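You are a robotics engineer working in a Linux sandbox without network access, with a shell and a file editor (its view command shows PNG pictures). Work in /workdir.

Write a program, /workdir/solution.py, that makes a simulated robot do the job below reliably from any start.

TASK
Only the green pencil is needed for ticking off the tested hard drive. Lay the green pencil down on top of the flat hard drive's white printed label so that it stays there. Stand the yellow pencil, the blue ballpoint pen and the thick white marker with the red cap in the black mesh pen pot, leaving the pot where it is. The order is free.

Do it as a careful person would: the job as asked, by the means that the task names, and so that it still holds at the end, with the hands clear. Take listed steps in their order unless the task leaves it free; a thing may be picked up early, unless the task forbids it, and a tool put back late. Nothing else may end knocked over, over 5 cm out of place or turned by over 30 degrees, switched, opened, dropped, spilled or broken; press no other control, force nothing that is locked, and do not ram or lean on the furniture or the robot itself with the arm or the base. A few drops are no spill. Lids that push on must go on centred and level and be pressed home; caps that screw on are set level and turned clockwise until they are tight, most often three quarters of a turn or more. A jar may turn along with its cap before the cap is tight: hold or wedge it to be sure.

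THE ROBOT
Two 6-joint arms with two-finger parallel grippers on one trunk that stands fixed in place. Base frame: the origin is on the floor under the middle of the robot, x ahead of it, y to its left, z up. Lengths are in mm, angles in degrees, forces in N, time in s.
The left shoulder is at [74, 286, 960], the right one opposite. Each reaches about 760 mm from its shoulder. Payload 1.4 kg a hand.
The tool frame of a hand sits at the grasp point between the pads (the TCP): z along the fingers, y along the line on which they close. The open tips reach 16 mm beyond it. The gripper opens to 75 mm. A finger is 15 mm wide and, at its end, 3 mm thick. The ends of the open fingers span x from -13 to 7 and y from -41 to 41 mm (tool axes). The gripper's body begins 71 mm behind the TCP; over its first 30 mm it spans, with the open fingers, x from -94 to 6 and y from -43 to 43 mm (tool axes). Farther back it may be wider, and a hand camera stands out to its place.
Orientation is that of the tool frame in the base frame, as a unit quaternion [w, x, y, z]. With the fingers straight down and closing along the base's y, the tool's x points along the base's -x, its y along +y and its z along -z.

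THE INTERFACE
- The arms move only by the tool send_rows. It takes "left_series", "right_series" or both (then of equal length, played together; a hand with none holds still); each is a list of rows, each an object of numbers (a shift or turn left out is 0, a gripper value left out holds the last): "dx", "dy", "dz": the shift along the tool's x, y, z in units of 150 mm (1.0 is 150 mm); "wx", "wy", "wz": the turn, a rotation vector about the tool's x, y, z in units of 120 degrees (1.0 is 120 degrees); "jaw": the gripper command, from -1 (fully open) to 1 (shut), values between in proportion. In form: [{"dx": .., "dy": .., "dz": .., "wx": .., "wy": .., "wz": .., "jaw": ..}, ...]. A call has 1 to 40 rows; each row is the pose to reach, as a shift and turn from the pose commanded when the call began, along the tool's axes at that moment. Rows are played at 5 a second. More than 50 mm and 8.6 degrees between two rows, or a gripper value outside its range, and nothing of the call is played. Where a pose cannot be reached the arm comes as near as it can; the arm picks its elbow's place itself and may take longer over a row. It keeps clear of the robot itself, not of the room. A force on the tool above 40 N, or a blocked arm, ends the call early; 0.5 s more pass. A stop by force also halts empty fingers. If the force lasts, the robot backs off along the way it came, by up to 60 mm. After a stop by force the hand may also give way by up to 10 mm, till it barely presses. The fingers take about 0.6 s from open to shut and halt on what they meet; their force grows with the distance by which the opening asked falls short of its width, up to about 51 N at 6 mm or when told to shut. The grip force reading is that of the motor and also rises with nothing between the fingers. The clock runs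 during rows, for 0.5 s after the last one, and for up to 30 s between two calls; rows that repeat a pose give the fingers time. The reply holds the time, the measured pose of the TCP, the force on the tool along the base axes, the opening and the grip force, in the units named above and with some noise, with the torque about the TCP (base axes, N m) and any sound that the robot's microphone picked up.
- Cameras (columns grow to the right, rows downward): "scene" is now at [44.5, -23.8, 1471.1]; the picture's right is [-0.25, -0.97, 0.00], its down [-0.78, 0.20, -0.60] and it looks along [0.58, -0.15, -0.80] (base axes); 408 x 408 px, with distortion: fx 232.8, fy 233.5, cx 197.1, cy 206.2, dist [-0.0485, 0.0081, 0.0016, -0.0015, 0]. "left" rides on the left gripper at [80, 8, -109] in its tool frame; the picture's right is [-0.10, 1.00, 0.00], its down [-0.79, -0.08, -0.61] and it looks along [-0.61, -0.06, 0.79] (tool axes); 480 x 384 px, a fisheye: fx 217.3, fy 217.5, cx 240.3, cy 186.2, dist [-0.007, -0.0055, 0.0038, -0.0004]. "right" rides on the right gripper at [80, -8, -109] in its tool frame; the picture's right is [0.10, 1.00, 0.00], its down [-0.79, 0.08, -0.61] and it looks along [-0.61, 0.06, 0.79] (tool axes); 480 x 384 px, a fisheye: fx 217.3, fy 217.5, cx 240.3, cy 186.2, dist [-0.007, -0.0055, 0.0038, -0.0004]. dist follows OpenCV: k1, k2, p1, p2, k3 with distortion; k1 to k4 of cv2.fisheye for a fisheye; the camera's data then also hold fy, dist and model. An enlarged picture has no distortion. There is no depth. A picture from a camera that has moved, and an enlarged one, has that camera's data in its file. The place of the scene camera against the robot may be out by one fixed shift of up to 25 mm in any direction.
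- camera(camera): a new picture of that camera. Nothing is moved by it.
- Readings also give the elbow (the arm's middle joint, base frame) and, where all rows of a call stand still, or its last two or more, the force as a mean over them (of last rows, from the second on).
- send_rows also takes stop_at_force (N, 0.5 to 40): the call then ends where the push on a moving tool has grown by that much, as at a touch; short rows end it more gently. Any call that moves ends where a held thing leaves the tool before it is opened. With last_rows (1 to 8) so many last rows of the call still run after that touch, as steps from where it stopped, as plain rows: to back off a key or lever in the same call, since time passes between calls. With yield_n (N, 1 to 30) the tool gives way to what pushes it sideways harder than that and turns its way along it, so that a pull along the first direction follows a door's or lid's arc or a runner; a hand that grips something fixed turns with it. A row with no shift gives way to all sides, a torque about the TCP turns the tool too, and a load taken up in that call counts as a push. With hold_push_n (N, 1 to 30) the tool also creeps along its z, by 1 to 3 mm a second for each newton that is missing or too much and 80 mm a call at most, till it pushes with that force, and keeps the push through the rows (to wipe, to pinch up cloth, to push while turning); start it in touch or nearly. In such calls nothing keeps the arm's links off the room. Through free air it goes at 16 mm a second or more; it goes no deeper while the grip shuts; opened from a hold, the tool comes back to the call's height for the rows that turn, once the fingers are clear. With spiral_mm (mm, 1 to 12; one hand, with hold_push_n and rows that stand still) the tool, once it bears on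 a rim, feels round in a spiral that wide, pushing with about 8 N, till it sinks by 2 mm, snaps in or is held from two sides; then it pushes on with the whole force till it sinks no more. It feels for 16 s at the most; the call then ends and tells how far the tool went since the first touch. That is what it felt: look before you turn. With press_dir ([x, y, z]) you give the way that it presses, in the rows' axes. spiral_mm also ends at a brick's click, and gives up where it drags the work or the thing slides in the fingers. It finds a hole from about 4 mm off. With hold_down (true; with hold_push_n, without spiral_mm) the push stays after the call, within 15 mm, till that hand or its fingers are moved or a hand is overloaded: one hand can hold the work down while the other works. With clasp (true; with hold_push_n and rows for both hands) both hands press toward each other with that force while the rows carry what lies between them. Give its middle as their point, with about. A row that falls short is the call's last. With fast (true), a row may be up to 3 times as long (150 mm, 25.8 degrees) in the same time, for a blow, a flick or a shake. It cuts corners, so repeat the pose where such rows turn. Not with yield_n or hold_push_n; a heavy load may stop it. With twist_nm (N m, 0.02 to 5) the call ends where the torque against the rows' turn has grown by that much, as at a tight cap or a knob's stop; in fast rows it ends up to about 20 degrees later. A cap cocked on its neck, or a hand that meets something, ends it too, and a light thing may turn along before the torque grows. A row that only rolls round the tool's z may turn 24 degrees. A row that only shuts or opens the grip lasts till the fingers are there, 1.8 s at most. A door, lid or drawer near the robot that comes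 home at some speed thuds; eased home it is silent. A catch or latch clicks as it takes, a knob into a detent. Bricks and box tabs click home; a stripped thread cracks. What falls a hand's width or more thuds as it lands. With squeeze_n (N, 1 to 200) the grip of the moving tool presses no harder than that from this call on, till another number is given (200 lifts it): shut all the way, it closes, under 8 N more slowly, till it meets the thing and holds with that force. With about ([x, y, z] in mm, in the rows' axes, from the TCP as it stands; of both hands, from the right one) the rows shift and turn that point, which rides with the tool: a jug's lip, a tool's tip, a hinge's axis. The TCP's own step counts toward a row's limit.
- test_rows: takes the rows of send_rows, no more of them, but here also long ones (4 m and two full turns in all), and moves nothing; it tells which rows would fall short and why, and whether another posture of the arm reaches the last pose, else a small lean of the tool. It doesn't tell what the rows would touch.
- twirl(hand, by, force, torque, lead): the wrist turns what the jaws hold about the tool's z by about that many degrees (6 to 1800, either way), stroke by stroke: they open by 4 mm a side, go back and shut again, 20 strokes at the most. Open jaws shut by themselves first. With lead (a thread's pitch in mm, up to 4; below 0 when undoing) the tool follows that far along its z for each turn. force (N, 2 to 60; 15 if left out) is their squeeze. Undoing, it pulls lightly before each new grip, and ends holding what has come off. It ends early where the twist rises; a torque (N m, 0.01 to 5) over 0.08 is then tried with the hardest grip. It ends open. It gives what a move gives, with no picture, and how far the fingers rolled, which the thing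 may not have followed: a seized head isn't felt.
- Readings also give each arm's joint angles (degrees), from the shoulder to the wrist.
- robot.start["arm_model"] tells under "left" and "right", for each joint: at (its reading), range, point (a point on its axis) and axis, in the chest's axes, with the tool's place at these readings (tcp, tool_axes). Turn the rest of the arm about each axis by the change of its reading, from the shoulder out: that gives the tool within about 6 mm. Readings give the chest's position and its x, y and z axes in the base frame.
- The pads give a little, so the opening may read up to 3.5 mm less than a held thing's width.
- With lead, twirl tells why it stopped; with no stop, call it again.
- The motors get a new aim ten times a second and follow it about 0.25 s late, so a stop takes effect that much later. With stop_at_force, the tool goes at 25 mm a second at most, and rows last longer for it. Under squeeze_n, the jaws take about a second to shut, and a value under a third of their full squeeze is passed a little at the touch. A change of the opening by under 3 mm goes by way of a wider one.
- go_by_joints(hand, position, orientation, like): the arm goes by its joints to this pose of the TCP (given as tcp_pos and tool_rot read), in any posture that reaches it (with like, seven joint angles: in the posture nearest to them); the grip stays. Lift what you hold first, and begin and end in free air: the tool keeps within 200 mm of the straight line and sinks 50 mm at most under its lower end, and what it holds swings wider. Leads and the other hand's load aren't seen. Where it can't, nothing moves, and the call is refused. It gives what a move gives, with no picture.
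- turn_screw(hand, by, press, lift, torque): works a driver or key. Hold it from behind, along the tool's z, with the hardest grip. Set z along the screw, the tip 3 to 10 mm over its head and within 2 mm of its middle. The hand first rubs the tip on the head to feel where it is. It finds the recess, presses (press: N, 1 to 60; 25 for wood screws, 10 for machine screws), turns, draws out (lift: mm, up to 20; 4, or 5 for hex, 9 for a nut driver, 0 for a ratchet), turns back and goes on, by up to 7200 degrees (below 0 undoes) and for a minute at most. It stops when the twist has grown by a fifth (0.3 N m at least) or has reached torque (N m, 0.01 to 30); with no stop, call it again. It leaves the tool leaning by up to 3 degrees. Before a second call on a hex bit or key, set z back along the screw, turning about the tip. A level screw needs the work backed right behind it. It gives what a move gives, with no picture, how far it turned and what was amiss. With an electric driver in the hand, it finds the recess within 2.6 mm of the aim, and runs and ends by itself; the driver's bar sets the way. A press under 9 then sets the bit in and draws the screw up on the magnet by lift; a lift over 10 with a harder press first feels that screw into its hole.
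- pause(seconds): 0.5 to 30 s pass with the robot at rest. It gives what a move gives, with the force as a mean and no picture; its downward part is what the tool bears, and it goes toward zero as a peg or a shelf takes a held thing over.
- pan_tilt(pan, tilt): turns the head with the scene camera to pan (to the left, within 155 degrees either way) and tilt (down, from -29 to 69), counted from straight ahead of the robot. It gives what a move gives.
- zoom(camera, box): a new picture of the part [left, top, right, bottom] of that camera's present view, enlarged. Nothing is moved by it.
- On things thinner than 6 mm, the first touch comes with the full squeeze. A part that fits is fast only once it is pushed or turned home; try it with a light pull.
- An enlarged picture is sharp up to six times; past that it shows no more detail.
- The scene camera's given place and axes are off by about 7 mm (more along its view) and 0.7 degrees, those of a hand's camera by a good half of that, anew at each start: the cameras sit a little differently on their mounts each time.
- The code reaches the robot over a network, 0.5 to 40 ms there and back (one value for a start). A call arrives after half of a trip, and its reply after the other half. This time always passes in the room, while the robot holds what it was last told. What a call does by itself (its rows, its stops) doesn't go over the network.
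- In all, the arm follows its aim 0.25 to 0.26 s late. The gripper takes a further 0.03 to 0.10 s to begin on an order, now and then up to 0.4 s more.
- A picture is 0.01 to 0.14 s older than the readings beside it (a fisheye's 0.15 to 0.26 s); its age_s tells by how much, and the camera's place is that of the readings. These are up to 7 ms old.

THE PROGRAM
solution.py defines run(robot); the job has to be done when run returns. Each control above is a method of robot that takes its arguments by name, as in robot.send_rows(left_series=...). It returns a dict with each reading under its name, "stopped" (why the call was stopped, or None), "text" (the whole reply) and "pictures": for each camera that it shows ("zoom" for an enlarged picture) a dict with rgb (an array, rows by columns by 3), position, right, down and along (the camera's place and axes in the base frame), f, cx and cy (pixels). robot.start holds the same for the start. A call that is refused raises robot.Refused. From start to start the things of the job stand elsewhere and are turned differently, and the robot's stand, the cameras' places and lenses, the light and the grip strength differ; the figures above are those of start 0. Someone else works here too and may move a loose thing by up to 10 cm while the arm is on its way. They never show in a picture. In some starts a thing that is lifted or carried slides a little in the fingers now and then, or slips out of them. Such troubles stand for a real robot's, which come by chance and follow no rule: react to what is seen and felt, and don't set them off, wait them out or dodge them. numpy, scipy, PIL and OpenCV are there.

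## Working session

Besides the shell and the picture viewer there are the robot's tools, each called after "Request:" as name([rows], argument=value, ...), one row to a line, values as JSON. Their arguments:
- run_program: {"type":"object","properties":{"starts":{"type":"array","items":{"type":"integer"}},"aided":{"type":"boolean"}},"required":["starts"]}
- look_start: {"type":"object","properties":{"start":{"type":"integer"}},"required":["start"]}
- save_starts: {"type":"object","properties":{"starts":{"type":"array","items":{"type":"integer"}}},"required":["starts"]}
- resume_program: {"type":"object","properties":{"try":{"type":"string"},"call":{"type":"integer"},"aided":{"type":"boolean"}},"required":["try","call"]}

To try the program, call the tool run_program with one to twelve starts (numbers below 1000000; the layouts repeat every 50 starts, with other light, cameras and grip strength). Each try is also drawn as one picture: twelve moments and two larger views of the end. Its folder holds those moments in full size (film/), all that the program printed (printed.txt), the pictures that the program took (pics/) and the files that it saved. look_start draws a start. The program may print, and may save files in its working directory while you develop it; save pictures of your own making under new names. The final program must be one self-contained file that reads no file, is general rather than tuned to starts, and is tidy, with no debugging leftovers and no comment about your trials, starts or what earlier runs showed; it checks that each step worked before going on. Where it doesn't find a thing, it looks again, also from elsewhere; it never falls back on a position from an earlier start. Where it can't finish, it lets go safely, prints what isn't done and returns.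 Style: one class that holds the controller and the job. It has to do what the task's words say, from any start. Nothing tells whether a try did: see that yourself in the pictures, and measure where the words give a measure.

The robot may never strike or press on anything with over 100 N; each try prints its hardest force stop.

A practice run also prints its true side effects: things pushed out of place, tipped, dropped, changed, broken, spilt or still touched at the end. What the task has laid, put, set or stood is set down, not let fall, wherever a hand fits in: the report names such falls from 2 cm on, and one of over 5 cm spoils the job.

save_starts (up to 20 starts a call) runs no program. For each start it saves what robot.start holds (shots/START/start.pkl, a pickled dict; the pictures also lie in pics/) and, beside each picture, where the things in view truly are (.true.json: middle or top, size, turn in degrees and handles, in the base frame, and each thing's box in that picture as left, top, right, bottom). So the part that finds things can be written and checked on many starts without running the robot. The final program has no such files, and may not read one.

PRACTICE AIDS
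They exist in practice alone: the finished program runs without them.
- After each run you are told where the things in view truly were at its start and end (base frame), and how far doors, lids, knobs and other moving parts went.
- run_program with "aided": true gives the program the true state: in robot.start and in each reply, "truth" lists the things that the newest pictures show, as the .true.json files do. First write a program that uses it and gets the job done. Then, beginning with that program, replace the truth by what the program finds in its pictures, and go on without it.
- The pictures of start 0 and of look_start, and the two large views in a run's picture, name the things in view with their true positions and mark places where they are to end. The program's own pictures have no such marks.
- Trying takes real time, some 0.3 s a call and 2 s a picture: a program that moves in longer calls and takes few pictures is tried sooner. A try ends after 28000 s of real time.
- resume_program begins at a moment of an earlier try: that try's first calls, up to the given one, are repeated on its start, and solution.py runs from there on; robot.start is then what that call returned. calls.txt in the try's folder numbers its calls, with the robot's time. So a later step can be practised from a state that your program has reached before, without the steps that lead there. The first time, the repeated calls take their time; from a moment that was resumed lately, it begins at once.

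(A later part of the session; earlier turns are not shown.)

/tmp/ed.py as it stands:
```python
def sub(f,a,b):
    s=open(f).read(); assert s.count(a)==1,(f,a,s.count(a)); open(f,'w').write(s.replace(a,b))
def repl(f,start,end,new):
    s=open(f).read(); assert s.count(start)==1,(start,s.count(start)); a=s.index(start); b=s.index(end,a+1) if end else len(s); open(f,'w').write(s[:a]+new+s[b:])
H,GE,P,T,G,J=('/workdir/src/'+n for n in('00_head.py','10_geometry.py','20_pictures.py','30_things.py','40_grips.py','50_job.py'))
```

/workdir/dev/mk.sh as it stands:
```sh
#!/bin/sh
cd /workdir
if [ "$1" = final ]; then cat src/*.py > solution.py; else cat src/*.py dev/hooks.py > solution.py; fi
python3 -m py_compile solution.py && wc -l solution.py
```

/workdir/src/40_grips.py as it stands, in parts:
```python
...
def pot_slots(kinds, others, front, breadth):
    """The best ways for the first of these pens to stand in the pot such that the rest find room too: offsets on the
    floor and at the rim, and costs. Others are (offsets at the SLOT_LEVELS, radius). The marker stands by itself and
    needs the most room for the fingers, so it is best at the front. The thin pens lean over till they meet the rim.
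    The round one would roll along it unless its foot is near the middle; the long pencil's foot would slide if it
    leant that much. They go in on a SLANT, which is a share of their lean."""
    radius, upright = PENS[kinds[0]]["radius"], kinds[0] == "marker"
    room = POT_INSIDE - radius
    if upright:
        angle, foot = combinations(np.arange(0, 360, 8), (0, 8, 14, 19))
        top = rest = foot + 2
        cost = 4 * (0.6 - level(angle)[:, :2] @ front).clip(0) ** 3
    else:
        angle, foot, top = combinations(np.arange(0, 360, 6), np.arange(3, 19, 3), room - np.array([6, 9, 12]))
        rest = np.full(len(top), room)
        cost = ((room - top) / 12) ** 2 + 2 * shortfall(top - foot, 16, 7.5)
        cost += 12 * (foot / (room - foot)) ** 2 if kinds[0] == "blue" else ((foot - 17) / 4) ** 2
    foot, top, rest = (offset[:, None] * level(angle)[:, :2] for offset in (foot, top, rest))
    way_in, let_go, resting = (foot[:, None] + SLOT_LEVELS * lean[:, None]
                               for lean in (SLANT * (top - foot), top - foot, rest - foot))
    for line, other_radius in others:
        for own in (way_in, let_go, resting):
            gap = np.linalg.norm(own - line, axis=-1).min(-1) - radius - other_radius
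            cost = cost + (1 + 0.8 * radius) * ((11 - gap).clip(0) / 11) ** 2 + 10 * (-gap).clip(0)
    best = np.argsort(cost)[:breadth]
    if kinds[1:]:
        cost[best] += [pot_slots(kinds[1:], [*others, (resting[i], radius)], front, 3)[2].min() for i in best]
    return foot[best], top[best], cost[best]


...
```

```bash
cd /workdir && sed -n 380,703p src/50_job.py
```

```text
                middle = np.array([self.edge[0] + 170, y * np.sign(ARM_BASE[hand][1]), BENCH_Z])
                self.park(OTHER[hand])
                view = self.watch(hand, middle + 80 * level(np.arange(0, 360, 90)), [self.scene["position"]])
                if view is not None:
                    self.pot_seen = self.pot_seen or self.note_pot([view])
                    self.note_things(view)

    # ------------------------------------------------------------ planning

    def landing_costs(self, grip, centres, directions, rolls):
        """For each pose of a lying pen and each roll about it: the tool's pose and the cost of reaching it."""
        directions, rolls = np.broadcast_arrays(directions[:, None], np.array(rolls, float)[:, None])
        tcp, axes = holding_poses(grip, centres[:, None], directions, turn((directions * rolls).reshape(-1, 3)).reshape(
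            *rolls.shape, 3) @ -UP)
        cost = np.maximum(self.reach_cost(grip["hand"], tcp, axes), self.reach_cost(grip["hand"], tcp + 75 * UP, axes))
        return tcp, axes, cost + (rolls[..., 0] / (3.5 + PENS[grip["kind"]]["radius"])) ** 2

    def best_landing(self, grip, centres, directions, extra, rolls, obstacles):
        """The best of the ways to have the gripped pen lie at one of the poses: (cost, tool pose)."""
        tcp, axes, cost = self.landing_costs(grip, centres, directions, rolls)
        cost = cost + np.reshape(extra, (-1, 1))
        best = np.unravel_index(np.argsort(cost, axis=None)[:min(40, max(np.isfinite(cost).sum(), 1))], cost.shape)
        tcp, axes, cost = tcp[best], axes[best], cost[best]
        balls = hand_balls(grip["opening"])
        gaps = [self.clearance(grip["hand"], tcp + rise * UP, axes, balls, obstacles, True) for rise in (0, 35, 70)]
        cost = cost + 8 * shortfall(np.min(gaps, 0), 16, 0)
        i = cost.argmin()
        return cost[i], (tcp[i], axes[i])

    def around_pen(self, hand, kind):
        """What a hand has to keep clear of as it picks a pen, which may lie on the drive."""
        return self.obstacles(hand, [kind, "drive"] if self.lying[kind]["centre"][2] > DRIVE_TOP else [kind])

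    def best_pick(self, grip, obstacles):
        kind, cost = grip["kind"], grip["cost"]
        pen = swung(self.lying[kind], grip, grip["skew"])
        if grip["skew"]:
            swept = [pen_axis(kind, swung(self.lying[kind], grip, k * grip["skew"])) for k in (0.3, 0.65, 1)]
            cost += 4 * shortfall(distance_to(obstacles, np.array(swept)).min() - PENS[kind]["radius"], 20, 3)
        return self.best_landing(grip, pen["centre"][None], pen["direction"][None], cost,
                                 (0, -4, 4, -8, 8, -12, 12, -16, 16), obstacles)

    def slots_for(self, kind):
        """Ways for the pen to stand in the pot: centres, ways up and costs."""
        others = []
        for other, pen in self.standing.items():
            line = on_plane(pen["centre"], pen["direction"], POT_FLOOR + SLOT_LEVELS * (POT_RIM - POT_FLOOR))
            others.append(((line - self.pot)[:, :2], PENS[other]["radius"] + BERTH.get(other, 0) / 2))
        to_come = [other for other in FOR_THE_POT if other != kind and other not in self.standing]
        foot, top, cost = pot_slots([kind, *to_come], others, -unit(self.pot[:2]), 160)
        return *standing_pose(kind, self.pot, foot, top), cost - cost.min()

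    def hover_height(self):
        """How far above the pot's floor a pen's foot clears the pens in it."""
        return max([POT_RIM + 48, *(pen_axis(*item)[:, 2].max() for item in self.standing.items())]) + 18 - POT_FLOOR

    def best_insertion(self, grip, slots, obstacles, seen=None):
        """The best way to lower the gripped pen into the pot: (cost, tool pose, the way up from there). A hand whose
        pen has been seen had better stay as it is; one whose pen did not show leaves the scene camera's way."""
        hand, rise = grip["hand"], self.hover_height()
        centres, ups, slot_cost = slots
        slot, azimuth = combinations(np.argsort(slot_cost)[:80], np.arange(-130, 131, 6))
        slot = slot.astype(int)
        tcp, axes = holding_poses(grip, centres[slot], -grip["end"] * ups[slot], level(azimuth))
        way = UP + SLANT * (ups[slot] / ups[slot, 2:] - UP)
        cost = slot_cost[slot] + np.max([self.reach_cost(hand, tcp + k * way, axes) for k in (0, rise + 25)], 0)
        in_the_way = (level(azimuth) @ level(bearing(self.pot - self.scene["position"]))).clip(0) ** 12
        cost += in_the_way * (12 if seen is False else 1)
        if seen:
            here = self.pose(hand)
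            cost += np.linalg.norm(rotvec(axes @ here[1].T), axis=1) / 10
            cost += np.linalg.norm((tcp + rise * way - here[0])[:, :2], axis=1) / 15
        best = np.argsort(cost)[:min(1100, max(np.isfinite(cost).sum(), 1))]
        balls = hand_balls(2 * PENS[grip["kind"]]["radius"] + 6)
        gaps = [self.clearance(hand, (tcp + k * way)[best], axes[best], balls, obstacles) for k in (-4, 20)]
        cost = cost[best] + 14 * shortfall(np.min(gaps, 0), 10, -3)
        i = best[cost.argmin()]
        return cost.min(), (tcp[i], axes[i]), way[i]

    def label_spots(self, hand):
        """Ways for the pencil to lie across the label's middle: centres, directions and costs."""
        headings = self.label["heading"] + np.arange(0, 360, 7.5)
        centres = np.tile(self.label["centre"] + PENS["green"]["radius"] * UP, (len(headings), 1))
        ends = centres[:, None] + level(headings)[:, None] * np.array([-86, -74, -62, 62, 74, 86])[:, None]
        gap = distance_to(self.obstacles(hand, ("green", "drive")), ends + 6 * UP).min(-1)
        aslant = np.sin(np.radians(headings - self.label["heading"])) ** 2
        return centres, level(headings), 6 * shortfall(gap, 16, 4) + aslant

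    def free_spots(self, hand, kind):
        """Ways for a pen to lie on bare bench: centres, directions and costs."""
        x, y, heading = combinations(np.arange(30, 200, 30), np.arange(-420, 421, 35), np.arange(0, 360, 20))
        centres = np.stack([x + self.edge[0] + self.edge[1] * y, y, np.full(len(x), BENCH_Z + PENS[kind]["radius"])], 1)
        line = centres[:, None] + level(heading)[:, None] * np.linspace(-0.5, 0.5, 9)[:, None] * PENS[kind]["length"]
        inside = (line[..., 0] - self.edge[0] - self.edge[1] * line[..., 1]).min(-1)
        cost = 4 * shortfall(distance_to(self.obstacles(hand, [kind]), line).min(-1), 70, 22)
        cost += 3 * shortfall(inside, 50, 8)
        free = np.isfinite(cost)
        return centres[free], level(heading[free]), cost[free]

    def plan(self, kind):
        """The grip for the pen; if no good one does the job from where it lies, with spots to lay it on first."""
        pen = PENS[kind]
        middle = [(pen["length"] / 2, 1), (pen["length"] / 2, -1)]
        obstacles = {hand: self.around_pen(hand, kind) for hand in OTHER}
        if kind == "green":
            spots = {hand: self.label_spots(hand) for hand in OTHER}
            choices = list(grips(kind, middle))
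        else:
            spots = self.slots_for(kind)
            choices = list(grips(kind, zip(pen["grips"], (1, -1))))

        @cache
        def onward(i):
            grip, hand = choices[i], choices[i]["hand"]
            if kind == "green":
                return self.best_landing(grip, *spots[hand], LAYING_ROLLS, self.obstacles(hand, (kind, "drive")))[0]
            return self.best_insertion(grip, spots, obstacles[hand])[0] + 2 * ((kind, grip["end"]) == ("blue", -1))

        def pick_cost(grip):
            return self.best_pick(grip, obstacles[grip["hand"]])[0] + self.grips_tried[kind, grip["hand"], grip["end"]]

        picks = [pick_cost(grip) for grip in choices]
        cost, i = min((pick + (onward(i) if np.isfinite(pick) else 0), i) for i, pick in enumerate(picks))
        options = [(cost, choices[i], None)]
        effort = 4 * self.tries[kind] - 1.5
        if cost > effort + 0.5:
            centres, directions, extra = self.free_spots("left", kind)
            extra += np.linalg.norm(centres - self.lying[kind]["centre"], axis=1) / 400
            extra += np.min([self.landing_costs(grip, centres, directions, [0])[2][:, 0] + grip["cost"] + onward(i)
                             for i, grip in enumerate(choices)], 0)
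            stations = list(product(pen["length"] * np.array([0.2, 0.5, 0.8]), (1, -1)))
            for grip in grips(kind, stations, (0, -15, 15, -30, 30, -42, 42)):
                to_beat = min(option[0] for option in options) - effort - extra.min()
                if grip["cost"] < to_beat and (cost := pick_cost(grip)) < to_beat:
                    cost += self.best_landing(grip, centres, directions, extra, (0, -6, 6), obstacles[grip["hand"]])[0]
                    options.append((cost + effort, grip, (centres, directions, extra)))
        cost, grip, spots = min(options, key=lambda option: option[0])
        if not np.isfinite(cost):
            raise RuntimeError(f"no way to reach the {pen['name']}")
        return dict(grip, spots=spots, tries=0)

    # ------------------------------------------------------------ handling

    def pick(self, grip):
        hand, kind = grip["hand"], grip["kind"]
        name, thickness = PENS[kind]["name"], 2 * PENS[kind]["radius"]
        obstacles = self.around_pen(hand, kind)
        tcp, axes = self.best_pick(grip, obstacles)[1]
        self.travel(hand, [(tcp + 75 * UP, axes)], FULL_OPENING)
        self.come_down(hand, (tcp, axes), [50])
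        view, pen = self.look(hand) or self.look_from_higher(hand), self.lying[kind]
        seen = settle_lying_pen(view, kind, pen["centre"], bearing(pen["direction"]))
        astray = np.linalg.norm(pen_axis(kind, seen) - pen_axis(kind, pen), axis=1).max()
        if seen["score"] < 0.4 or astray > 18:
            raise RuntimeError(f"the {name} is not where it was")
        self.lying[kind] = seen if astray > 7 else pen
        cost, goal = self.best_pick(grip, obstacles)
        if not np.isfinite(cost):
            raise RuntimeError(f"the {name} is out of this grip's reach")
        self.set_opening(hand, grip["opening"])
        self.touch_down(hand, goal, [36, 22, 9])
        self.set_opening(hand, 0)
        if not -4.5 < self.opening(hand) - thickness < 5:
            self.set_opening(hand, grip["opening"])
            raise RuntimeError(f"the {hand} hand has missed the {name}")
        slip = (goal[0] - self.pose(hand)[0]) @ goal[1] @ grip["direction"]
        self.held[hand] = dict(grip, centre=grip["centre"] + slip * grip["direction"])
        del self.lying[kind]
        self.shift(hand, 85 * UP)

    def let_go(self, hand, slack, rise):
        self.set_opening(hand, 2 * (PENS[self.held[hand]["kind"]]["radius"] + slack))
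        self.held[hand] = None
        self.shift(hand, rise * UP)

    def lay(self, hand, spots, onto_label=False):
        """Lays the held pen on the best of the spots."""
        grip = self.held[hand]
        cost, goal = self.best_landing(grip, *spots, LAYING_ROLLS, self.obstacles(hand, ["drive"] * onto_label))
        if not np.isfinite(cost):
            raise RuntimeError(f"no place to lay the {PENS[grip['kind']]['name']}")
        self.travel(hand, [(goal[0] + 75 * UP, goal[1])])
        self.come_down(hand, goal, [50])
        view = self.look(hand) or self.look_from_higher(hand)
        if onto_label and not shows_label(view, self.label):
            raise RuntimeError("the label is not where it was")
        self.touch_down(hand, goal, [36, 24, 12])
        self.let_go(hand, 4, 85)

    def held_pen(self, hand):
        grip, (tcp, axes) = self.held[hand], self.pose(hand)
        return dict(centre=tcp + axes @ grip["centre"], direction=axes @ grip["direction"])

    def check_held_pen(self, hand, goal):
        """Corrects the hand's place and the pen's place in it by what the other cameras show, if they show it."""
        grip, (tcp, axes), pen = self.held[hand], self.pose(hand), self.held_pen(hand)
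        points = np.concatenate([self.pot_space(0)[::6], pen_axis(grip["kind"], pen, 9)])
        views = self.pot_views(points, [goal])
        point = tcp + axes @ grip["point"]
        pen = find_held_pen(views, grip["kind"], pen, point, axes)
        if pen is None:
            return False
        off = pen["centre"] + (grip["point"] - grip["centre"]) @ grip["direction"] * pen["direction"] - point
        slid = np.clip(off @ pen["direction"] / 3, -5, 5) * pen["direction"]
        self.error[hand] = self.error[hand][0] + off - slid, self.error[hand][1]
        grip.update(centre=axes.T @ (pen["centre"] - tcp - off + slid), direction=axes.T @ pen["direction"])
        return True

    def insert(self, hand):
        """Stands the held pen in the pot, once the other hand has seen it close over its place there."""
        grip, seen, rise = self.held[hand], None, self.hover_height()
        kind, slots = grip["kind"], self.slots_for(grip["kind"])
        for _ in range(5):
            cost, goal, way = self.best_insertion(grip, slots, self.obstacles(hand), seen)
            if not np.isfinite(cost):
                break
            tcp, axes = self.pose(hand)
            aside = np.linalg.norm((goal[0] + rise * way - tcp)[:2])
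            if seen and aside < 20 and np.linalg.norm(rotvec(goal[1] @ axes.T)) < 9:
                self.lower_into_pot(hand, goal, way)
                return
            self.travel(hand, [(goal[0] + (rise + 25) * way, goal[1])])
            self.come_down(hand, goal, [rise + 10 * (seen is None)], way)
            seen = self.check_held_pen(hand, goal)
        raise RuntimeError(f"no way to stand the {PENS[kind]['name']} in the pot")

    def lower_into_pot(self, hand, goal, way):
        kind, rise, self.pot_checked = self.held[hand]["kind"], self.hover_height(), False
        self.touch_down(hand, goal, [rise + 14, rise, *np.linspace(rise - 14, 11, 9)], way)
        if self.pose(hand)[0][2] - goal[0][2] > 12:
            raise RuntimeError(f"the {PENS[kind]['name']} does not go down to the pot's floor")
        room = self.clearance(hand, *self.pose(hand), hand_balls(2 * PENS[kind]["radius"]), self.obstacles(hand))
        self.standing[kind] = self.held_pen(hand)
        self.let_go(hand, np.clip(room - 8, 3, 8), 90)

    # ------------------------------------------------------------ the job

    def undone(self):
        kinds = [kind for kind in FOR_THE_POT if kind not in self.standing]
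        pencil = self.lying.get("green")
        if not (pencil and self.label) or (np.abs(on_label(self.label, pencil["centre"])) > LABEL_SIZE / 2 - 12).any():
            kinds.append("green")
        return kinds

    def take_stock(self):
        """Finds out where everything is now."""
        self.survey()
        if self.pot_seen and (not self.pot_checked or set(self.missing()) & set(FOR_THE_POT)):
            self.check_pot()
        self.search()
        if self.pot_seen and not self.pot_checked:
            self.check_pot()
        for hand in OTHER:
            self.park(hand)

    def place_missing(self, kind):
        return ("label" if kind == "green" else "pot") in self.missing()

    def deliver(self, hand):
        """Takes the held pen to its place, or lays it on the bench to be gripped anew."""
        grip = self.held[hand]
        kind, grip["tries"] = grip["kind"], grip["tries"] + 1
        if grip["tries"] > 2 or self.place_missing(kind):
            self.lay(hand, self.free_spots(hand, kind))
        elif grip["spots"] is not None:
            self.lay(hand, grip["spots"])
        elif kind == "green":
            self.lay(hand, self.label_spots(hand), onto_label=True)
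        else:
            self.insert(hand)

    def step(self):
        """Does the next thing; False if there is nothing left to try."""
        self.take_stock()
        if not any(self.held.values()):
            kinds = [kind for kind in self.undone() if self.tries[kind] < 2 * TRIES_IN_A_ROW]
            if not kinds:
                return False
            kind = min(kinds, key=lambda kind: self.tries[kind] // TRIES_IN_A_ROW)
            if kind in self.missing() or self.place_missing(kind):
                self.tries[kind] += TRIES_IN_A_ROW
                raise RuntimeError("not in sight: " + ", ".join(self.missing()))
            self.tries[kind] += 1
            grip = self.plan(kind)
            self.grips_tried[kind, grip["hand"], grip["end"]] += 1
            self.pick(grip)
        self.deliver(next(hand for hand in OTHER if self.held[hand]))
        return True

    def recover(self):
        """Takes the hands straight up, and sets their commands to where they are."""
        for hand in OTHER:
            if self.held[hand] is not None:
                self.set_opening(hand, 0)
            tcp = self.pose(hand)[0]
            over_pot = self.pot is not None and np.linalg.norm((tcp - self.pot)[:2]) < 2 * POT_OUTSIDE
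            self.shift(hand, max((1090 if over_pot else 860) - tcp[2], 0) * UP)
            self.aim[hand] = self.reading(hand)
            self.now = self.robot.go_by_joints(hand=hand, position=self.now[hand + "_tcp_pos"],
                                               orientation=self.now[hand + "_tool_rot"],
                                               like=self.now[hand + "_joint angles"])

    def work(self):
        troubles = (RuntimeError, ValueError, self.robot.Refused)
        for _ in range(36):
            try:
                if not self.step():
                    break
            except troubles as trouble:
                print("Trying again:", trouble)
                for _ in range(3):
                    with suppress(*troubles):
                        self.recover()
                        break
        for hand in OTHER:
            with suppress(*troubles):
                if self.held[hand] is not None:
                    self.lay(hand, self.free_spots(hand, self.held[hand]["kind"]))
                self.park(hand)
        print("Not done: " + ", ".join(PENS[kind]["name"] for kind in self.undone()) if self.undone() else "Done.")


def run(robot):
    PenTidier(robot).work()
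```

```bash
cd /workdir && cat src/00_head.py dev/t_plan.py dev/releases.py; cat dev/hooks.py
```

```text
"""Stands three pens in the mesh pot and lays the green pencil on the hard drive's label."""

from collections import Counter
from contextlib import suppress
from functools import cache
from itertools import product

import cv2
import numpy as np
from scipy import ndimage
from scipy.optimize import least_squares
from scipy.spatial import cKDTree
from scipy.spatial.transform import Rotation

UP = np.array([0.0, 0.0, 1.0])

# The arms. Joints: base turn, shoulder, elbow, wrist pitch, wrist yaw, roll.
ARM_BASE = {"left": np.array([60.0, 300.0, 960.0]), "right": np.array([60.0, -300.0, 960.0])}
SHOULDER, UPPER_ARM, FOREARM, WRIST_LINK, LONGEST_SPAN = 20.0, 264.0, 252.2, 74.0, 507.0
FOREARM_BEND = np.radians(13.76)
WRIST_TO_TCP = np.array([44.0, 0.0, 166.3])
JOINT_RANGE = np.array([[-140, 140], [-88, 118], [30, 175], [-88, 88], [-88, 88], [-118, 118]], float)
ARM_BALLS = np.array([45, 35, 42, 35, 35, 35, 45.0])
NEAREST_X = 260.0
OTHER = {"left": "right", "right": "left"}

# The bench, as deep as the arms can work on it, and the map: a top view of it at 1 mm a pixel.
BENCH_Z, WORK_DEPTH = 760.0, 350.0
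MAP_CORNER, MAP_SIZE = np.array([280.0, -600.0]), (650, 1220)
FIELD_OF_VIEW = 60.0
GRAZING = 2.6

# The hand, in tool axes. A finger's outline is given as (z, least x, greatest x, thickness).
TIP_CORNER = np.array([5.5, 1.8, 16.0])
FINGER = np.array([[16, -10, 6, 3], [0, -16, 7, 7], [-20, -30, 7, 13], [-40, -52, 7, 20], [-62, -92, 7, 28]], float)
CAMERA_AT = np.array([80.0, 0.0, -109.0])
FULL_OPENING, SQUEEZE = 75.0, 25.0
LAYING_ROLLS = (0, -5, 5, -10, 10, -15, 15)

# The pens: length, radius, where they are gripped to be stood up, and their coloured parts as
# (from, to, radius, colour, weight), the main part first. Places count from the rear end.
PENCIL_PAINT = (23, 158)
PENCIL_ENDS = [(0, 10.5, 3.8, "light", 0.15), (0, 10.5, 3.8, "red", 0.1), (158, 167, 2.5, "light", 0.05)]
PENS = {
    "marker": dict(name="white marker", length=135, radius=9.0, grips=(17, 118), parts=[
        (88, 135, 9.5, "red", 0.45), (8, 86, 9.0, "white", 0.4), (0, 8, 9.0, "red", 0.15)]),
    "blue": dict(name="blue ballpoint pen", length=142, radius=5.0, grips=(14, 115), parts=[
        (9, 92, 5.0, "blue", 0.75), (94, 130, 4.8, "outline", 0.2), (1, 8, 2.2, "light", 0.05)]),
    "yellow": dict(name="yellow pencil", length=172, radius=3.8, grips=(15, 147), parts=[
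        (*PENCIL_PAINT, 3.8, "yellow", 0.7), *PENCIL_ENDS]),
    "green": dict(name="green pencil", length=172, radius=3.8, parts=[
        (*PENCIL_PAINT, 3.8, "green", 0.7), *PENCIL_ENDS]),
    "red": dict(name="red ballpoint pen", length=142, radius=5.0, parts=[(9, 92, 5.0, "red", 1.0)]),
    "black": dict(name="black ballpoint pen", length=142, radius=5.0, parts=[
        (10, 124, 5.0, "outline", 0.45), (10, 124, 5.0, "dark", 0.45), (1, 8, 2.2, "light", 0.1)]),
}

# The pot and the drive.
POT_FLOOR, POT_RIM, POT_INSIDE, POT_OUTSIDE = BENCH_Z + 4, BENCH_Z + 98, 37.0, 41.0
POT_RINGS = ((39.5, BENCH_Z + 95), (40.5, BENCH_Z + 6))
SLOT_LEVELS, SLANT = np.linspace(0.14, 1.45, 9)[:, None], 0.6
DRIVE_TOP, DRIVE_SIZE, LABEL_SIZE = BENCH_Z + 9.5, np.array([112.0, 72.0]), np.array([79.5, 62.5])

# The job: these go into the pot, the one that is gripped highest last. The pens that are in it get a wider berth.
FOR_THE_POT = ("blue", "marker", "yellow")
JOB, TRIES_IN_A_ROW = (*FOR_THE_POT, "green"), 5
BERTH = {"red": 4.0, "black": 5.0}
exec(open('dev/lib.py').read())
def make(s):
    r=pickle.load(open(f'shots/{s}/start.pkl','rb'))
    import json
    T=truths({i:dict(truth=(lambda j: j if isinstance(j,list) else j.get('things',j.get('truth')))(json.load(open(f)))) for i,f in enumerate(glob.glob(f'shots/{s}/pics/*.true.json'))})
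    class R: start=r
    j=PenTidier(R()); j.now=dict(r)
    for h,sg in(('left',1),('right',-1)):
        x,y,z,w=Rotation.from_matrix(tool_axes(np.array(15*sg),np.array(100))).as_quat(); j.now[h+'_tcp_pos']=[470,450*sg,1170]; j.now[h+'_tool_rot']=[w,x,y,z]; j.aim[h]=j.reading(h)
    j.scene=dict(position=np.array([45,0,1470.])); j.map=1
    j.pot=np.array(T['pot']['centre'])*[1,1,0]+760*UP
    j.lying={k:dict(centre=np.array(T[k]['centre']),direction=level(np.array(T[k]['yaw']))) for k in('marker','blue','yellow','green')}
    for k in('red','black'):
        c=np.array(T[k]['centre']); j.standing[k]=dict(centre=c,direction=-unit(UP+0.12*unit((c-j.pot)*[1,1,0])))
    j.label=dict(centre=np.array(T['drive']['centre'])*[1,1,0]+DRIVE_TOP*UP,heading=T['drive']['yaw'])
    e=min(p['centre'][0] for p in j.lying.values()); j.edge=(340+50*((e-360)//50 if e<460 else 2),0.)
    return j
if __name__=='__main__':
  for s in map(int,sys.argv[1:]):
    j=make(s); o=[]; t0=time.time()
    for kind in('blue','marker','yellow','green'):
        txt=kind[0]+':'
        for it in range(3):
            try: j.tries[kind]+=1; g=j.plan(kind); spots=g['spots']
            except RuntimeError as e: txt+=' FAIL'; break
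            h=g['hand']; ob=j.obstacles(h,[kind]); pc,pp=j.best_pick(g,ob); al=np.degrees(np.arcsin(g['direction'][2]*g['end']))
            txt+=f" {h[0]}{g['end']:+d} a{al:.0f} p{pc:.1f}"
            if spots is not None:
                c,pose=j.best_landing(g,*spots,LAYING_ROLLS,ob); j.lying[kind]=dict(centre=pose[0]+pose[1]@g['centre'],direction=pose[1]@g['direction']); txt+=' >>'; continue
            if kind=='green': txt+=f" l{j.best_landing(g,*j.label_spots(h),LAYING_ROLLS,j.obstacles(h,[kind,'drive']))[0]:.1f}"; break
            c,(p,R),rise=j.best_insertion(g,j.slots_for(kind),ob); up=-g['end']*R@g['direction']; gap=j.clearance(h,p,R,hand_balls(2*PENS[kind]['radius']+6),ob)
            txt+=f" i{c:.1f} gap{gap:.0f} az{bearing(R[:,2]):.0f}"
            sg=distance_to([(cKDTree(pen_axis(k,q,1)),PENS[k]['radius']) for k,q in j.standing.items()],pen_axis(kind,dict(centre=p+R@g['centre'],direction=up))[2:]).min()-PENS[kind]['radius']; txt+=f" s{sg:.0f} l{np.degrees(np.arccos(up[2])):.0f}@{bearing(up):.0f}"
            cen=p+R@g['centre']; foot=cen-up*PENS[kind]['length']/2; out=unit(up*[1,1,0]); top=j.pot+98*UP+out*(37-PENS[kind]['radius']); u=unit(top-foot) if kind!='marker' else UP
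            j.standing[kind]=dict(centre=foot+u*PENS[kind]['length']/2,direction=u); del j.lying[kind]; break
        o.append(txt)
    print(s,' | '.join(o),round(time.time()-t0),flush=True)
import sys,glob,re
for f in sorted(sum([glob.glob(f'/workdir/runs/{a}*/log.txt') for a in sys.argv[1:]],[])):
    L=open(f).read().split('\n'); prev=''
    for i,l in enumerate(L):
        if '] standing' in l and not prev: prev=l
        if ' release ' in l:
            k=l.split()[2]; nxt=next((x for x in L[i:] if '] standing' in x),'')
            parts=dict((p.split()[0],' '.join(p.split()[1:4])) for p in nxt.split('standing ')[-1].split('; ') if p)
            print(f.split('/')[-2],' '.join(l.split()[2:]),'=>',parts.get(k),'| red',parts.get('red'))


# ---- development hooks (not part of the final program)
import pickle, time, traceback
np.set_printoptions(precision=1, suppress=True, linewidth=200)
LOG = []; REC = []; CNT = [0]
def log(*a): LOG.append(f'[{len(REC)}] ' + ' '.join(str(x) for x in a))
class Recorder:
    def __init__(s, robot): s._r = robot; s.start = robot.start; s.Refused = robot.Refused; s.truth = robot.start.get('truth', [])
    def __getattr__(s, n):
        def f(**kw):
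            r = getattr(s._r, n)(**kw); REC.append((n, kw, r)); s.truth = r.get('truth', s.truth)
            if r.get('stopped'): log('STOP', r['stopped'][:200])
            for l in r.get('text', '').split('\n'):
                if 'sound' in l or 'heard' in l: log('SOUND', l[:150])
            return r
        return f
def near_truth(j, name, p):
    T = [t for t in j.robot.truth if t['name'] == name and 'centre' in t]
    return min(T, key=lambda t: np.linalg.norm(np.array(t['centre']) - p)) if T else None
NAME = dict(marker='marker pen', blue='pen', red='pen', black='pen', yellow='pencil', green='pencil')
def rel_err(j, kind, pen):
    pot = near_truth(j, 'pen pot', j.pot)
    if pot is None: return ''
    off = np.array(pot['centre']) - j.pot - 49 * UP; t = near_truth(j, NAME[kind], pen['centre'] + off)
    return '' if t is None else f"err {(pen['centre'] + off - t['centre']).round().astype(int)}"
def draw(j, views, pens, tag):
    ims = []
    for v in views:
        im = (255 * (v['rgb'].clip(0, 255) / 255.) ** .7).astype(np.uint8)[:, :, ::-1].copy()
        for k, p in pens.items():
            for q in project(v, pen_axis(k, p, 12)): cv2.circle(im, tuple(np.clip(q, -999, 999).astype(int).tolist()), 1, (255, 0, 255), -1)
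        if j.pot is not None:
            for r, z in POT_RINGS:
                for q in project(v, j.pot * [1, 1, 0] + z * UP + r * level(np.arange(0, 360, 20.))): cv2.circle(im, tuple(np.clip(q, -999, 999).astype(int).tolist()), 1, (0, 255, 255), -1)
        ims.append(cv2.resize(im, (int(im.shape[1] * 408 / im.shape[0]), 408)))
    CNT[0] += 1; cv2.imwrite(f'dbg_{len(REC):03d}_{tag}.jpg', np.hstack(ims))
def safe(f):
    def g(*a, **k):
        try: f(*a, **k)
        except Exception: log('HOOK', traceback.format_exc()[-200:])
    return g
def hook(name, after):
    after = safe(after)
    f = getattr(PenTidier, name)
    def g(s, *a, **k):
        t0 = time.process_time(); r = f(s, *a, **k); after(s, r, time.process_time() - t0, *a, **k); return r
    setattr(PenTidier, name, g)
def fhook(name, after):
    after = safe(after)
    f = globals()[name]
    def g(*a, **k):
        r = f(*a, **k); after(r, *a, **k); return r
    globals()[name] = g
PREV = {}
def h_look(s, r, dt, hand):
    if r is None: log('LOOK FAILED', hand, s.pose(hand)[0]); return
    e = np.r_[s.error[hand][0], rotvec(s.error[hand][1])]; log('  look', hand, e, 'd', e - PREV.get(hand, e)); PREV[hand] = e
    r['hidden'] = 1
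    if s.pose(hand)[0][2] < 900: draw(s, [r], s.lying, 'look')
hook('look', h_look)
hook('watch', lambda s, r, dt, hand, *a: r is None and log('WATCH FAILED', hand))
hook('survey', lambda s, r, dt: log('survey', f'lift {s.scene_lift:.0f} pot', s.pot, 'label', s.label and round(s.label['score'], 2), {k: round(float(p['score']), 2) for k, p in s.lying.items()}, f'{dt:.0f}s'))
hook('measure_mount', lambda s, r, dt, hand: log('mount', hand, s.mount[hand]))
hook('plan', lambda s, r, dt, kind: log('PLAN', kind, r['hand'], r['end'], 'pitch', np.degrees(np.arcsin(r['direction'][2] * r['end'])).round(), 'restage' if r['spots'] else '', 'skew', r['skew'], f'{dt:.0f}s'))
def h_touch(s, r, dt, hand, goal, hs, *a):
    log('touch', s.pose(hand)[0] - goal[0], rotvec(s.pose(hand)[1] @ goal[1].T), 'F', s.now[hand + '_force'], f'lag {s.reading(hand)[0][2] - s.aim[hand][0][2]:.1f}')
    if s.held[hand] and s.pose(hand)[0][2] > 850:
        k = s.held[hand]['kind']; p = s.held_pen(hand); log('  release', k, slot(s, p), rel_err(s, k, p))
def slot(s, p):
    a, b = (on_plane(p['centre'], p['direction'], z) - s.pot for z in (POT_FLOOR, POT_RIM))
    return f"{np.linalg.norm(a[:2]):.0f}@{bearing(a):.0f}>{np.linalg.norm(b[:2]):.0f}@{bearing(b):.0f} {np.degrees(np.arccos(abs(p['direction'][2]))):.0f}deg"
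hook('touch_down', h_touch)
hook('set_opening', lambda s, r, dt, hand, o: o == 0 and log('grip', s.opening(hand), s.now[hand + '_grip_force']))
VIEWS = []
hook('pot_views', lambda s, r, dt, *a: VIEWS.__setitem__(slice(None), r))
def h_pens(s, r, dt):
    log('standing', '; '.join(f"{k} {p['score']:.2f} {slot(s, p)} {rel_err(s, k, p)}" for k, p in s.standing.items()))
    draw(s, VIEWS, s.standing, 'pot')
hook('check_pot', h_pens)
J = []
def h_held(r, views, kind, pen, *a):
    if r is None: log('HELD NOT SEEN', kind, len(views)); draw(J[0], views, {kind: pen}, 'unseen'); return
    log('held', kind, f"{r['score']:.2f}", [round(float(pen_score([v], kind, r['centre'], r['direction'])), 2) for v in views], 'shift', r['centre'] - pen['centre'], f"{np.degrees(np.arccos(min(1, r['direction'] @ pen['direction']))):.1f}deg", rel_err(J[0], kind, r)); draw(J[0], views, {kind: r}, 'held')
fhook('find_held_pen', h_held)
fhook('aimed_at_pot', lambda r, view, pot: r or log('VIEW REJECTED', view['position'], find_pot([view])[0] - pot))
_settle = settle_lying_pen
def h_settle(r, view, kind, centre, heading):
    if 'hidden' in view: log('  seen', kind, f"{r['score']:.2f}", r['centre'] - centre, f"{bearing(r['direction']) - heading:.1f}")
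fhook('settle_lying_pen', h_settle)
fhook('settle_label', lambda r, view, centre, heading: 'hidden' in view and log('  seen label', f"{r['score']:.2f}", r['centre'] - centre, sample(colours(view)['white'], project(view, drive_points(r, DRIVE_TOP))).mean().round(2)))
def h_ins(s, r, dt, grip, slots, obstacles, seen=None):
    if s.held[grip['hand']] is not None:
        gap = s.clearance(grip['hand'], *r[1], hand_balls(2 * PENS[grip['kind']]['radius'] + 6), obstacles)
        log('  insertion', f'cost {r[0]:.1f} gap {gap:.0f} az {bearing(r[1][1][:, 2]):.0f} tilt {np.degrees(np.arccos(-r[1][1][2, 2])):.0f} way {r[2]}')
hook('best_insertion', h_ins)
_print = print
def print(*a):
    log('PRINT', *a); _print(f'[{len(REC)}]', *[str(x)[:110] for x in a])
def run(robot):
    j = PenTidier(Recorder(robot)); J.append(j)
    try: j.work()
    except Exception:
        log(traceback.format_exc()); _print(traceback.format_exc()[-400:])
    open('log.txt', 'w').write('\n'.join(LOG) + '\n')
    pickle.dump((robot.start, REC), open('rec.pkl', 'wb'))
```

```bash
cd /workdir && cp -r src src_v7 && dev/mk.sh && cat dev/lib.py | head -20 && nproc && (time python dev/t_plan.py 0 1 2 3 4 5 6 7 8 9 10 11) > /tmp/plan_old.txt 2>&1; cat /tmp/plan_old.txt
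```

```text
1629 solution.py
import glob,pickle,sys,time,os
for f in sorted(glob.glob('/workdir/src/*.py')): exec(compile(open(f).read(),f,'exec'))
np.set_printoptions(precision=1,suppress=True,linewidth=200)
STARTS=[1,2,5,8,14,15,19,24,27,28]
def rd(r,h):
    w,x,y,z=r[h+'_tool_rot']; return np.array(r[h+'_tcp_pos']),Rotation.from_quat([x,y,z,w]).as_matrix()
def truths(k):
    T={}
    for r in k.values():
        for t in r.get('truth',[]):
            if 'centre' in t: T[(t['name'],tuple(t['centre']))]=t
    T=list(T.values()); o={}
    pc=sorted([t for t in T if t['name']=='pencil'],key=lambda t:t['centre'][1]); o['green'],o['yellow']=pc[0],pc[-1]
    for t in T:
        if t['name']=='pen' and t['centre'][2]<800:o['blue']=t
        if t['name']=='pen' and t['tilt']==83:o['red']=t
        if t['name']=='pen' and t['tilt']==91:o['black']=t
        if t['name']=='marker pen':o['marker']=t
        if t['name']=='pen pot':o['pot']=t
        if t['name']=='hard drive':o['drive']=t
2
0 b: r+1 a-10 p0.4 i4.4 gap3 az44 s10 l10@54 | m: l-1 a-10 p0.3 >> l+1 a0 p0.1 i0.7 gap11 az-16 s9 l1@-152 | y: r+1 a-10 p0.5 i1.5 gap10 az2 s8 l6@-6 | g: r+1 a10 p0.2 l0.5 18
1 b: r-1 a-30 p1.4 >> l+1 a0 p0.0 i0.6 gap9 az-75 s11 l14@42 | m: l+1 a0 p0.0 >> l+1 a0 p0.0 i0.2 gap12 az26 s9 l1@-160 | y: l-1 a10 p0.2 i0.6 gap11 az-41 s7 l6@-12 | g: r+1 a-20 p0.6 l0.0 21
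2 b: l+1 a-30 p2.3 >> l+1 a10 p0.2 i4.2 gap4 az-11 s10 l10@0 | m: l-1 a0 p0.0 >> l+1 a0 p0.0 i0.0 gap12 az-40 s9 l1@152 | y: l-1 a10 p0.2 i1.2 gap8 az-46 s7 l6@-48 | g: r-1 a-45 p3.3 l0.5 18
3 b: r+1 a-10 p1.0 i5.1 gap5 az2 s9 l10@6 | m: l-1 a0 p0.0 i0.0 gap13 az-52 s9 l1@168 | y: l+1 a0 p0.0 i0.1 gap12 az-40 s7 l6@-48 | g: r-1 a-20 p0.6 l0.0 13
4 b: r+1 a-10 p1.1 i0.1 gap9 az54 s9 l14@-24 | m: l+1 a0 p0.0 i0.0 gap13 az-58 s9 l1@128 | y: l+1 a0 p0.0 >> l+1 a0 p0.0 i0.1 gap12 az-82 s8 l6@-84 | g: r-1 a0 p0.1 l0.3 14
5 b: r-1 a20 p0.9 >> r+1 a0 p0.0 i2.0 gap7 az61 s10 l14@-54 | m: l+1 a0 p0.2 i0.0 gap13 az-52 s9 l1@144 | y: l-1 a0 p0.0 >> l+1 a0 p0.0 i0.5 gap12 az-16 s6 l6@-12 | g: r-1 a-45 p3.3 l3.9 18
6 b: r+1 a-10 p0.4 >> r+1 a10 p0.2 i0.1 gap14 az86 s9 l14@-108 | m: l+1 a0 p0.0 i0.0 gap11 az-70 s9 l1@112 | y: r+1 a-10 p0.6 i0.1 gap14 az67 s8 l6@-48 | g: r+1 a-20 p0.6 l0.2 17
7 b: r-1 a0 p0.0 >> l+1 a20 p0.7 i3.1 gap7 az-62 s8 l14@-30 | m: l-1 a10 p0.2 i0.3 gap12 az-28 s9 l1@-176 | y: l-1 a0 p0.0 >> r+1 a0 p0.0 i0.1 gap12 az62 s8 l6@30 | g: r+1 a0 p0.0 l0.0 21
8 b: l+1 a0 p0.2 i3.0 gap7 az-82 s11 l14@6 | m: l+1 a0 p1.6 i0.4 gap12 az32 s9 l1@-152 | y: l+1 a10 p0.2 i0.3 gap11 az-77 s6 l6@48 | g: r-1 a-20 p0.6 l0.1 11
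9 b: r+1 a0 p0.0 i0.0 gap17 az50 s9 l14@-48 | m: l-1 a0 p0.0 i0.0 gap12 az-76 s9 l1@112 | y: l+1 a0 p0.0 i0.4 gap11 az26 s7 l6@-102 | g: r-1 a10 p0.2 l0.5 11
10 b: r-1 a0 p0.0 >> r+1 a0 p0.0 i0.3 gap14 az74 s10 l14@-18 | m: l+1 a0 p0.2 i0.0 gap10 az-76 s9 l1@144 | y: l-1 a-20 p0.6 >> l+1 a0 p0.0 i0.1 gap12 az-64 s7 l6@-66 | g: r-1 a-30 p1.4 l0.4 19
11 b: l+1 a-10 p0.3 >> l+1 a-10 p0.2 i3.8 gap4 az-40 s9 l10@-48 | m: l+1 a0 p0.0 i0.0 gap14 az-52 s9 l1@168 | y: l-1 a0 p0.0 >> l+1 a0 p0.0 i0.4 gap12 az2 s7 l6@6 | g: r-1 a-30 p1.4 l0.8 16

real	3m18.325s
user	3m16.637s
sys	0m1.451s
```

```bash
cd /workdir && python - <<'E'
exec(open('/tmp/ed.py').read())
sub(G,"room - np.array([6, 9, 12]))","room - np.array([6, 8, 10]))")
sub(G,"cost = ((room - top) / 12) ** 2 +","cost = ((room - top) / 7) ** 2 +")
E
(python dev/t_plan.py 0 2 3 11 1 4 > /tmp/plan_a.txt 2>&1 &  python dev/t_plan.py 5 6 7 8 9 10 > /tmp/plan_b.txt 2>&1; wait); cat /tmp/plan_a.txt /tmp/plan_b.txt
```

```text
0 b: l+1 a-30 p1.5 >> l+1 a10 p0.2 i0.2 gap11 az-82 s10 l14@48 | m: l-1 a-10 p0.3 >> l+1 a0 p0.1 i0.7 gap11 az-16 s9 l1@-152 | y: r+1 a-10 p0.5 i1.5 gap10 az2 s7 l6@-6 | g: r+1 a10 p0.2 l0.5 23
2 b: l+1 a-30 p2.3 >> l+1 a10 p0.2 i5.5 gap4 az-34 s10 l11@-36 | m: l-1 a0 p0.0 >> l+1 a0 p0.0 i0.0 gap12 az-40 s10 l1@152 | y: l-1 a20 p0.6 i1.3 gap10 az14 s7 l6@12 | g: r-1 a-45 p3.3 l0.5 21
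3 b: r+1 a-10 p1.0 i6.8 gap3 az2 s9 l11@6 | m: l-1 a0 p0.0 i0.0 gap13 az-52 s9 l1@168 | y: l+1 a0 p0.0 i0.1 gap12 az-40 s7 l6@-48 | g: r-1 a-20 p0.6 l0.0 15
11 b: l+1 a-10 p0.3 >> l+1 a-10 p0.2 i5.2 gap3 az-28 s10 l14@-30 | m: l+1 a0 p0.0 i0.0 gap14 az-52 s9 l1@168 | y: l-1 a0 p0.0 >> l+1 a0 p0.0 i0.5 gap13 az44 s6 l6@12 | g: r-1 a-30 p1.4 l0.8 17
1 b: r-1 a-30 p1.4 >> l+1 a0 p0.0 i0.6 gap9 az-75 s11 l14@42 | m: l+1 a0 p0.0 >> l+1 a0 p0.0 i0.2 gap12 az26 s9 l1@-160 | y: l-1 a10 p0.2 i0.6 gap11 az-41 s7 l6@-12 | g: r+1 a-20 p0.6 l0.0 23
4 b: r+1 a-10 p1.1 i0.1 gap9 az54 s9 l14@-24 | m: l+1 a0 p0.0 i0.0 gap13 az-58 s9 l1@128 | y: l+1 a0 p0.0 >> l+1 a0 p0.0 i0.1 gap12 az-82 s8 l6@-84 | g: r-1 a0 p0.1 l0.3 20
5 b: r-1 a20 p0.9 >> r+1 a0 p0.0 i2.0 gap7 az61 s10 l14@-54 | m: l+1 a0 p0.2 i0.0 gap13 az-52 s9 l1@144 | y: l-1 a0 p0.0 >> l+1 a0 p0.0 i0.5 gap12 az-16 s6 l6@-12 | g: r-1 a-45 p3.3 l3.9 20
6 b: r+1 a-10 p0.4 >> r+1 a10 p0.2 i0.1 gap14 az86 s9 l14@-108 | m: l+1 a0 p0.0 i0.0 gap11 az-70 s9 l1@112 | y: r+1 a-10 p0.6 i0.1 gap14 az67 s8 l6@-48 | g: r+1 a-20 p0.6 l0.2 20
7 b: r-1 a0 p0.0 >> l+1 a20 p0.7 i3.1 gap7 az-62 s8 l14@-30 | m: l-1 a10 p0.2 i0.3 gap12 az-28 s9 l1@-176 | y: l-1 a0 p0.0 >> r+1 a0 p0.0 i0.1 gap12 az62 s8 l6@30 | g: r+1 a0 p0.0 l0.0 22
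8 b: l+1 a0 p0.2 i3.0 gap7 az-82 s11 l14@6 | m: l+1 a0 p1.6 i0.4 gap12 az32 s9 l1@-152 | y: l+1 a10 p0.2 i0.3 gap11 az-77 s6 l6@48 | g: r-1 a-20 p0.6 l0.1 11
9 b: r+1 a0 p0.0 i0.0 gap17 az50 s9 l14@-48 | m: l-1 a0 p0.0 i0.0 gap12 az-76 s9 l1@112 | y: l+1 a0 p0.0 i0.4 gap11 az26 s7 l6@-102 | g: r-1 a10 p0.2 l0.5 11
10 b: r-1 a0 p0.0 >> r+1 a0 p0.0 i0.3 gap14 az74 s10 l14@-18 | m: l+1 a0 p0.2 i0.0 gap10 az-76 s9 l1@144 | y: l-1 a-20 p0.6 >> l+1 a0 p0.0 i0.1 gap12 az-64 s7 l6@-66 | g: r-1 a-30 p1.4 l0.4 22
```

```bash
cd /workdir && dev/mk.sh
```

```text
1629 solution.py
```

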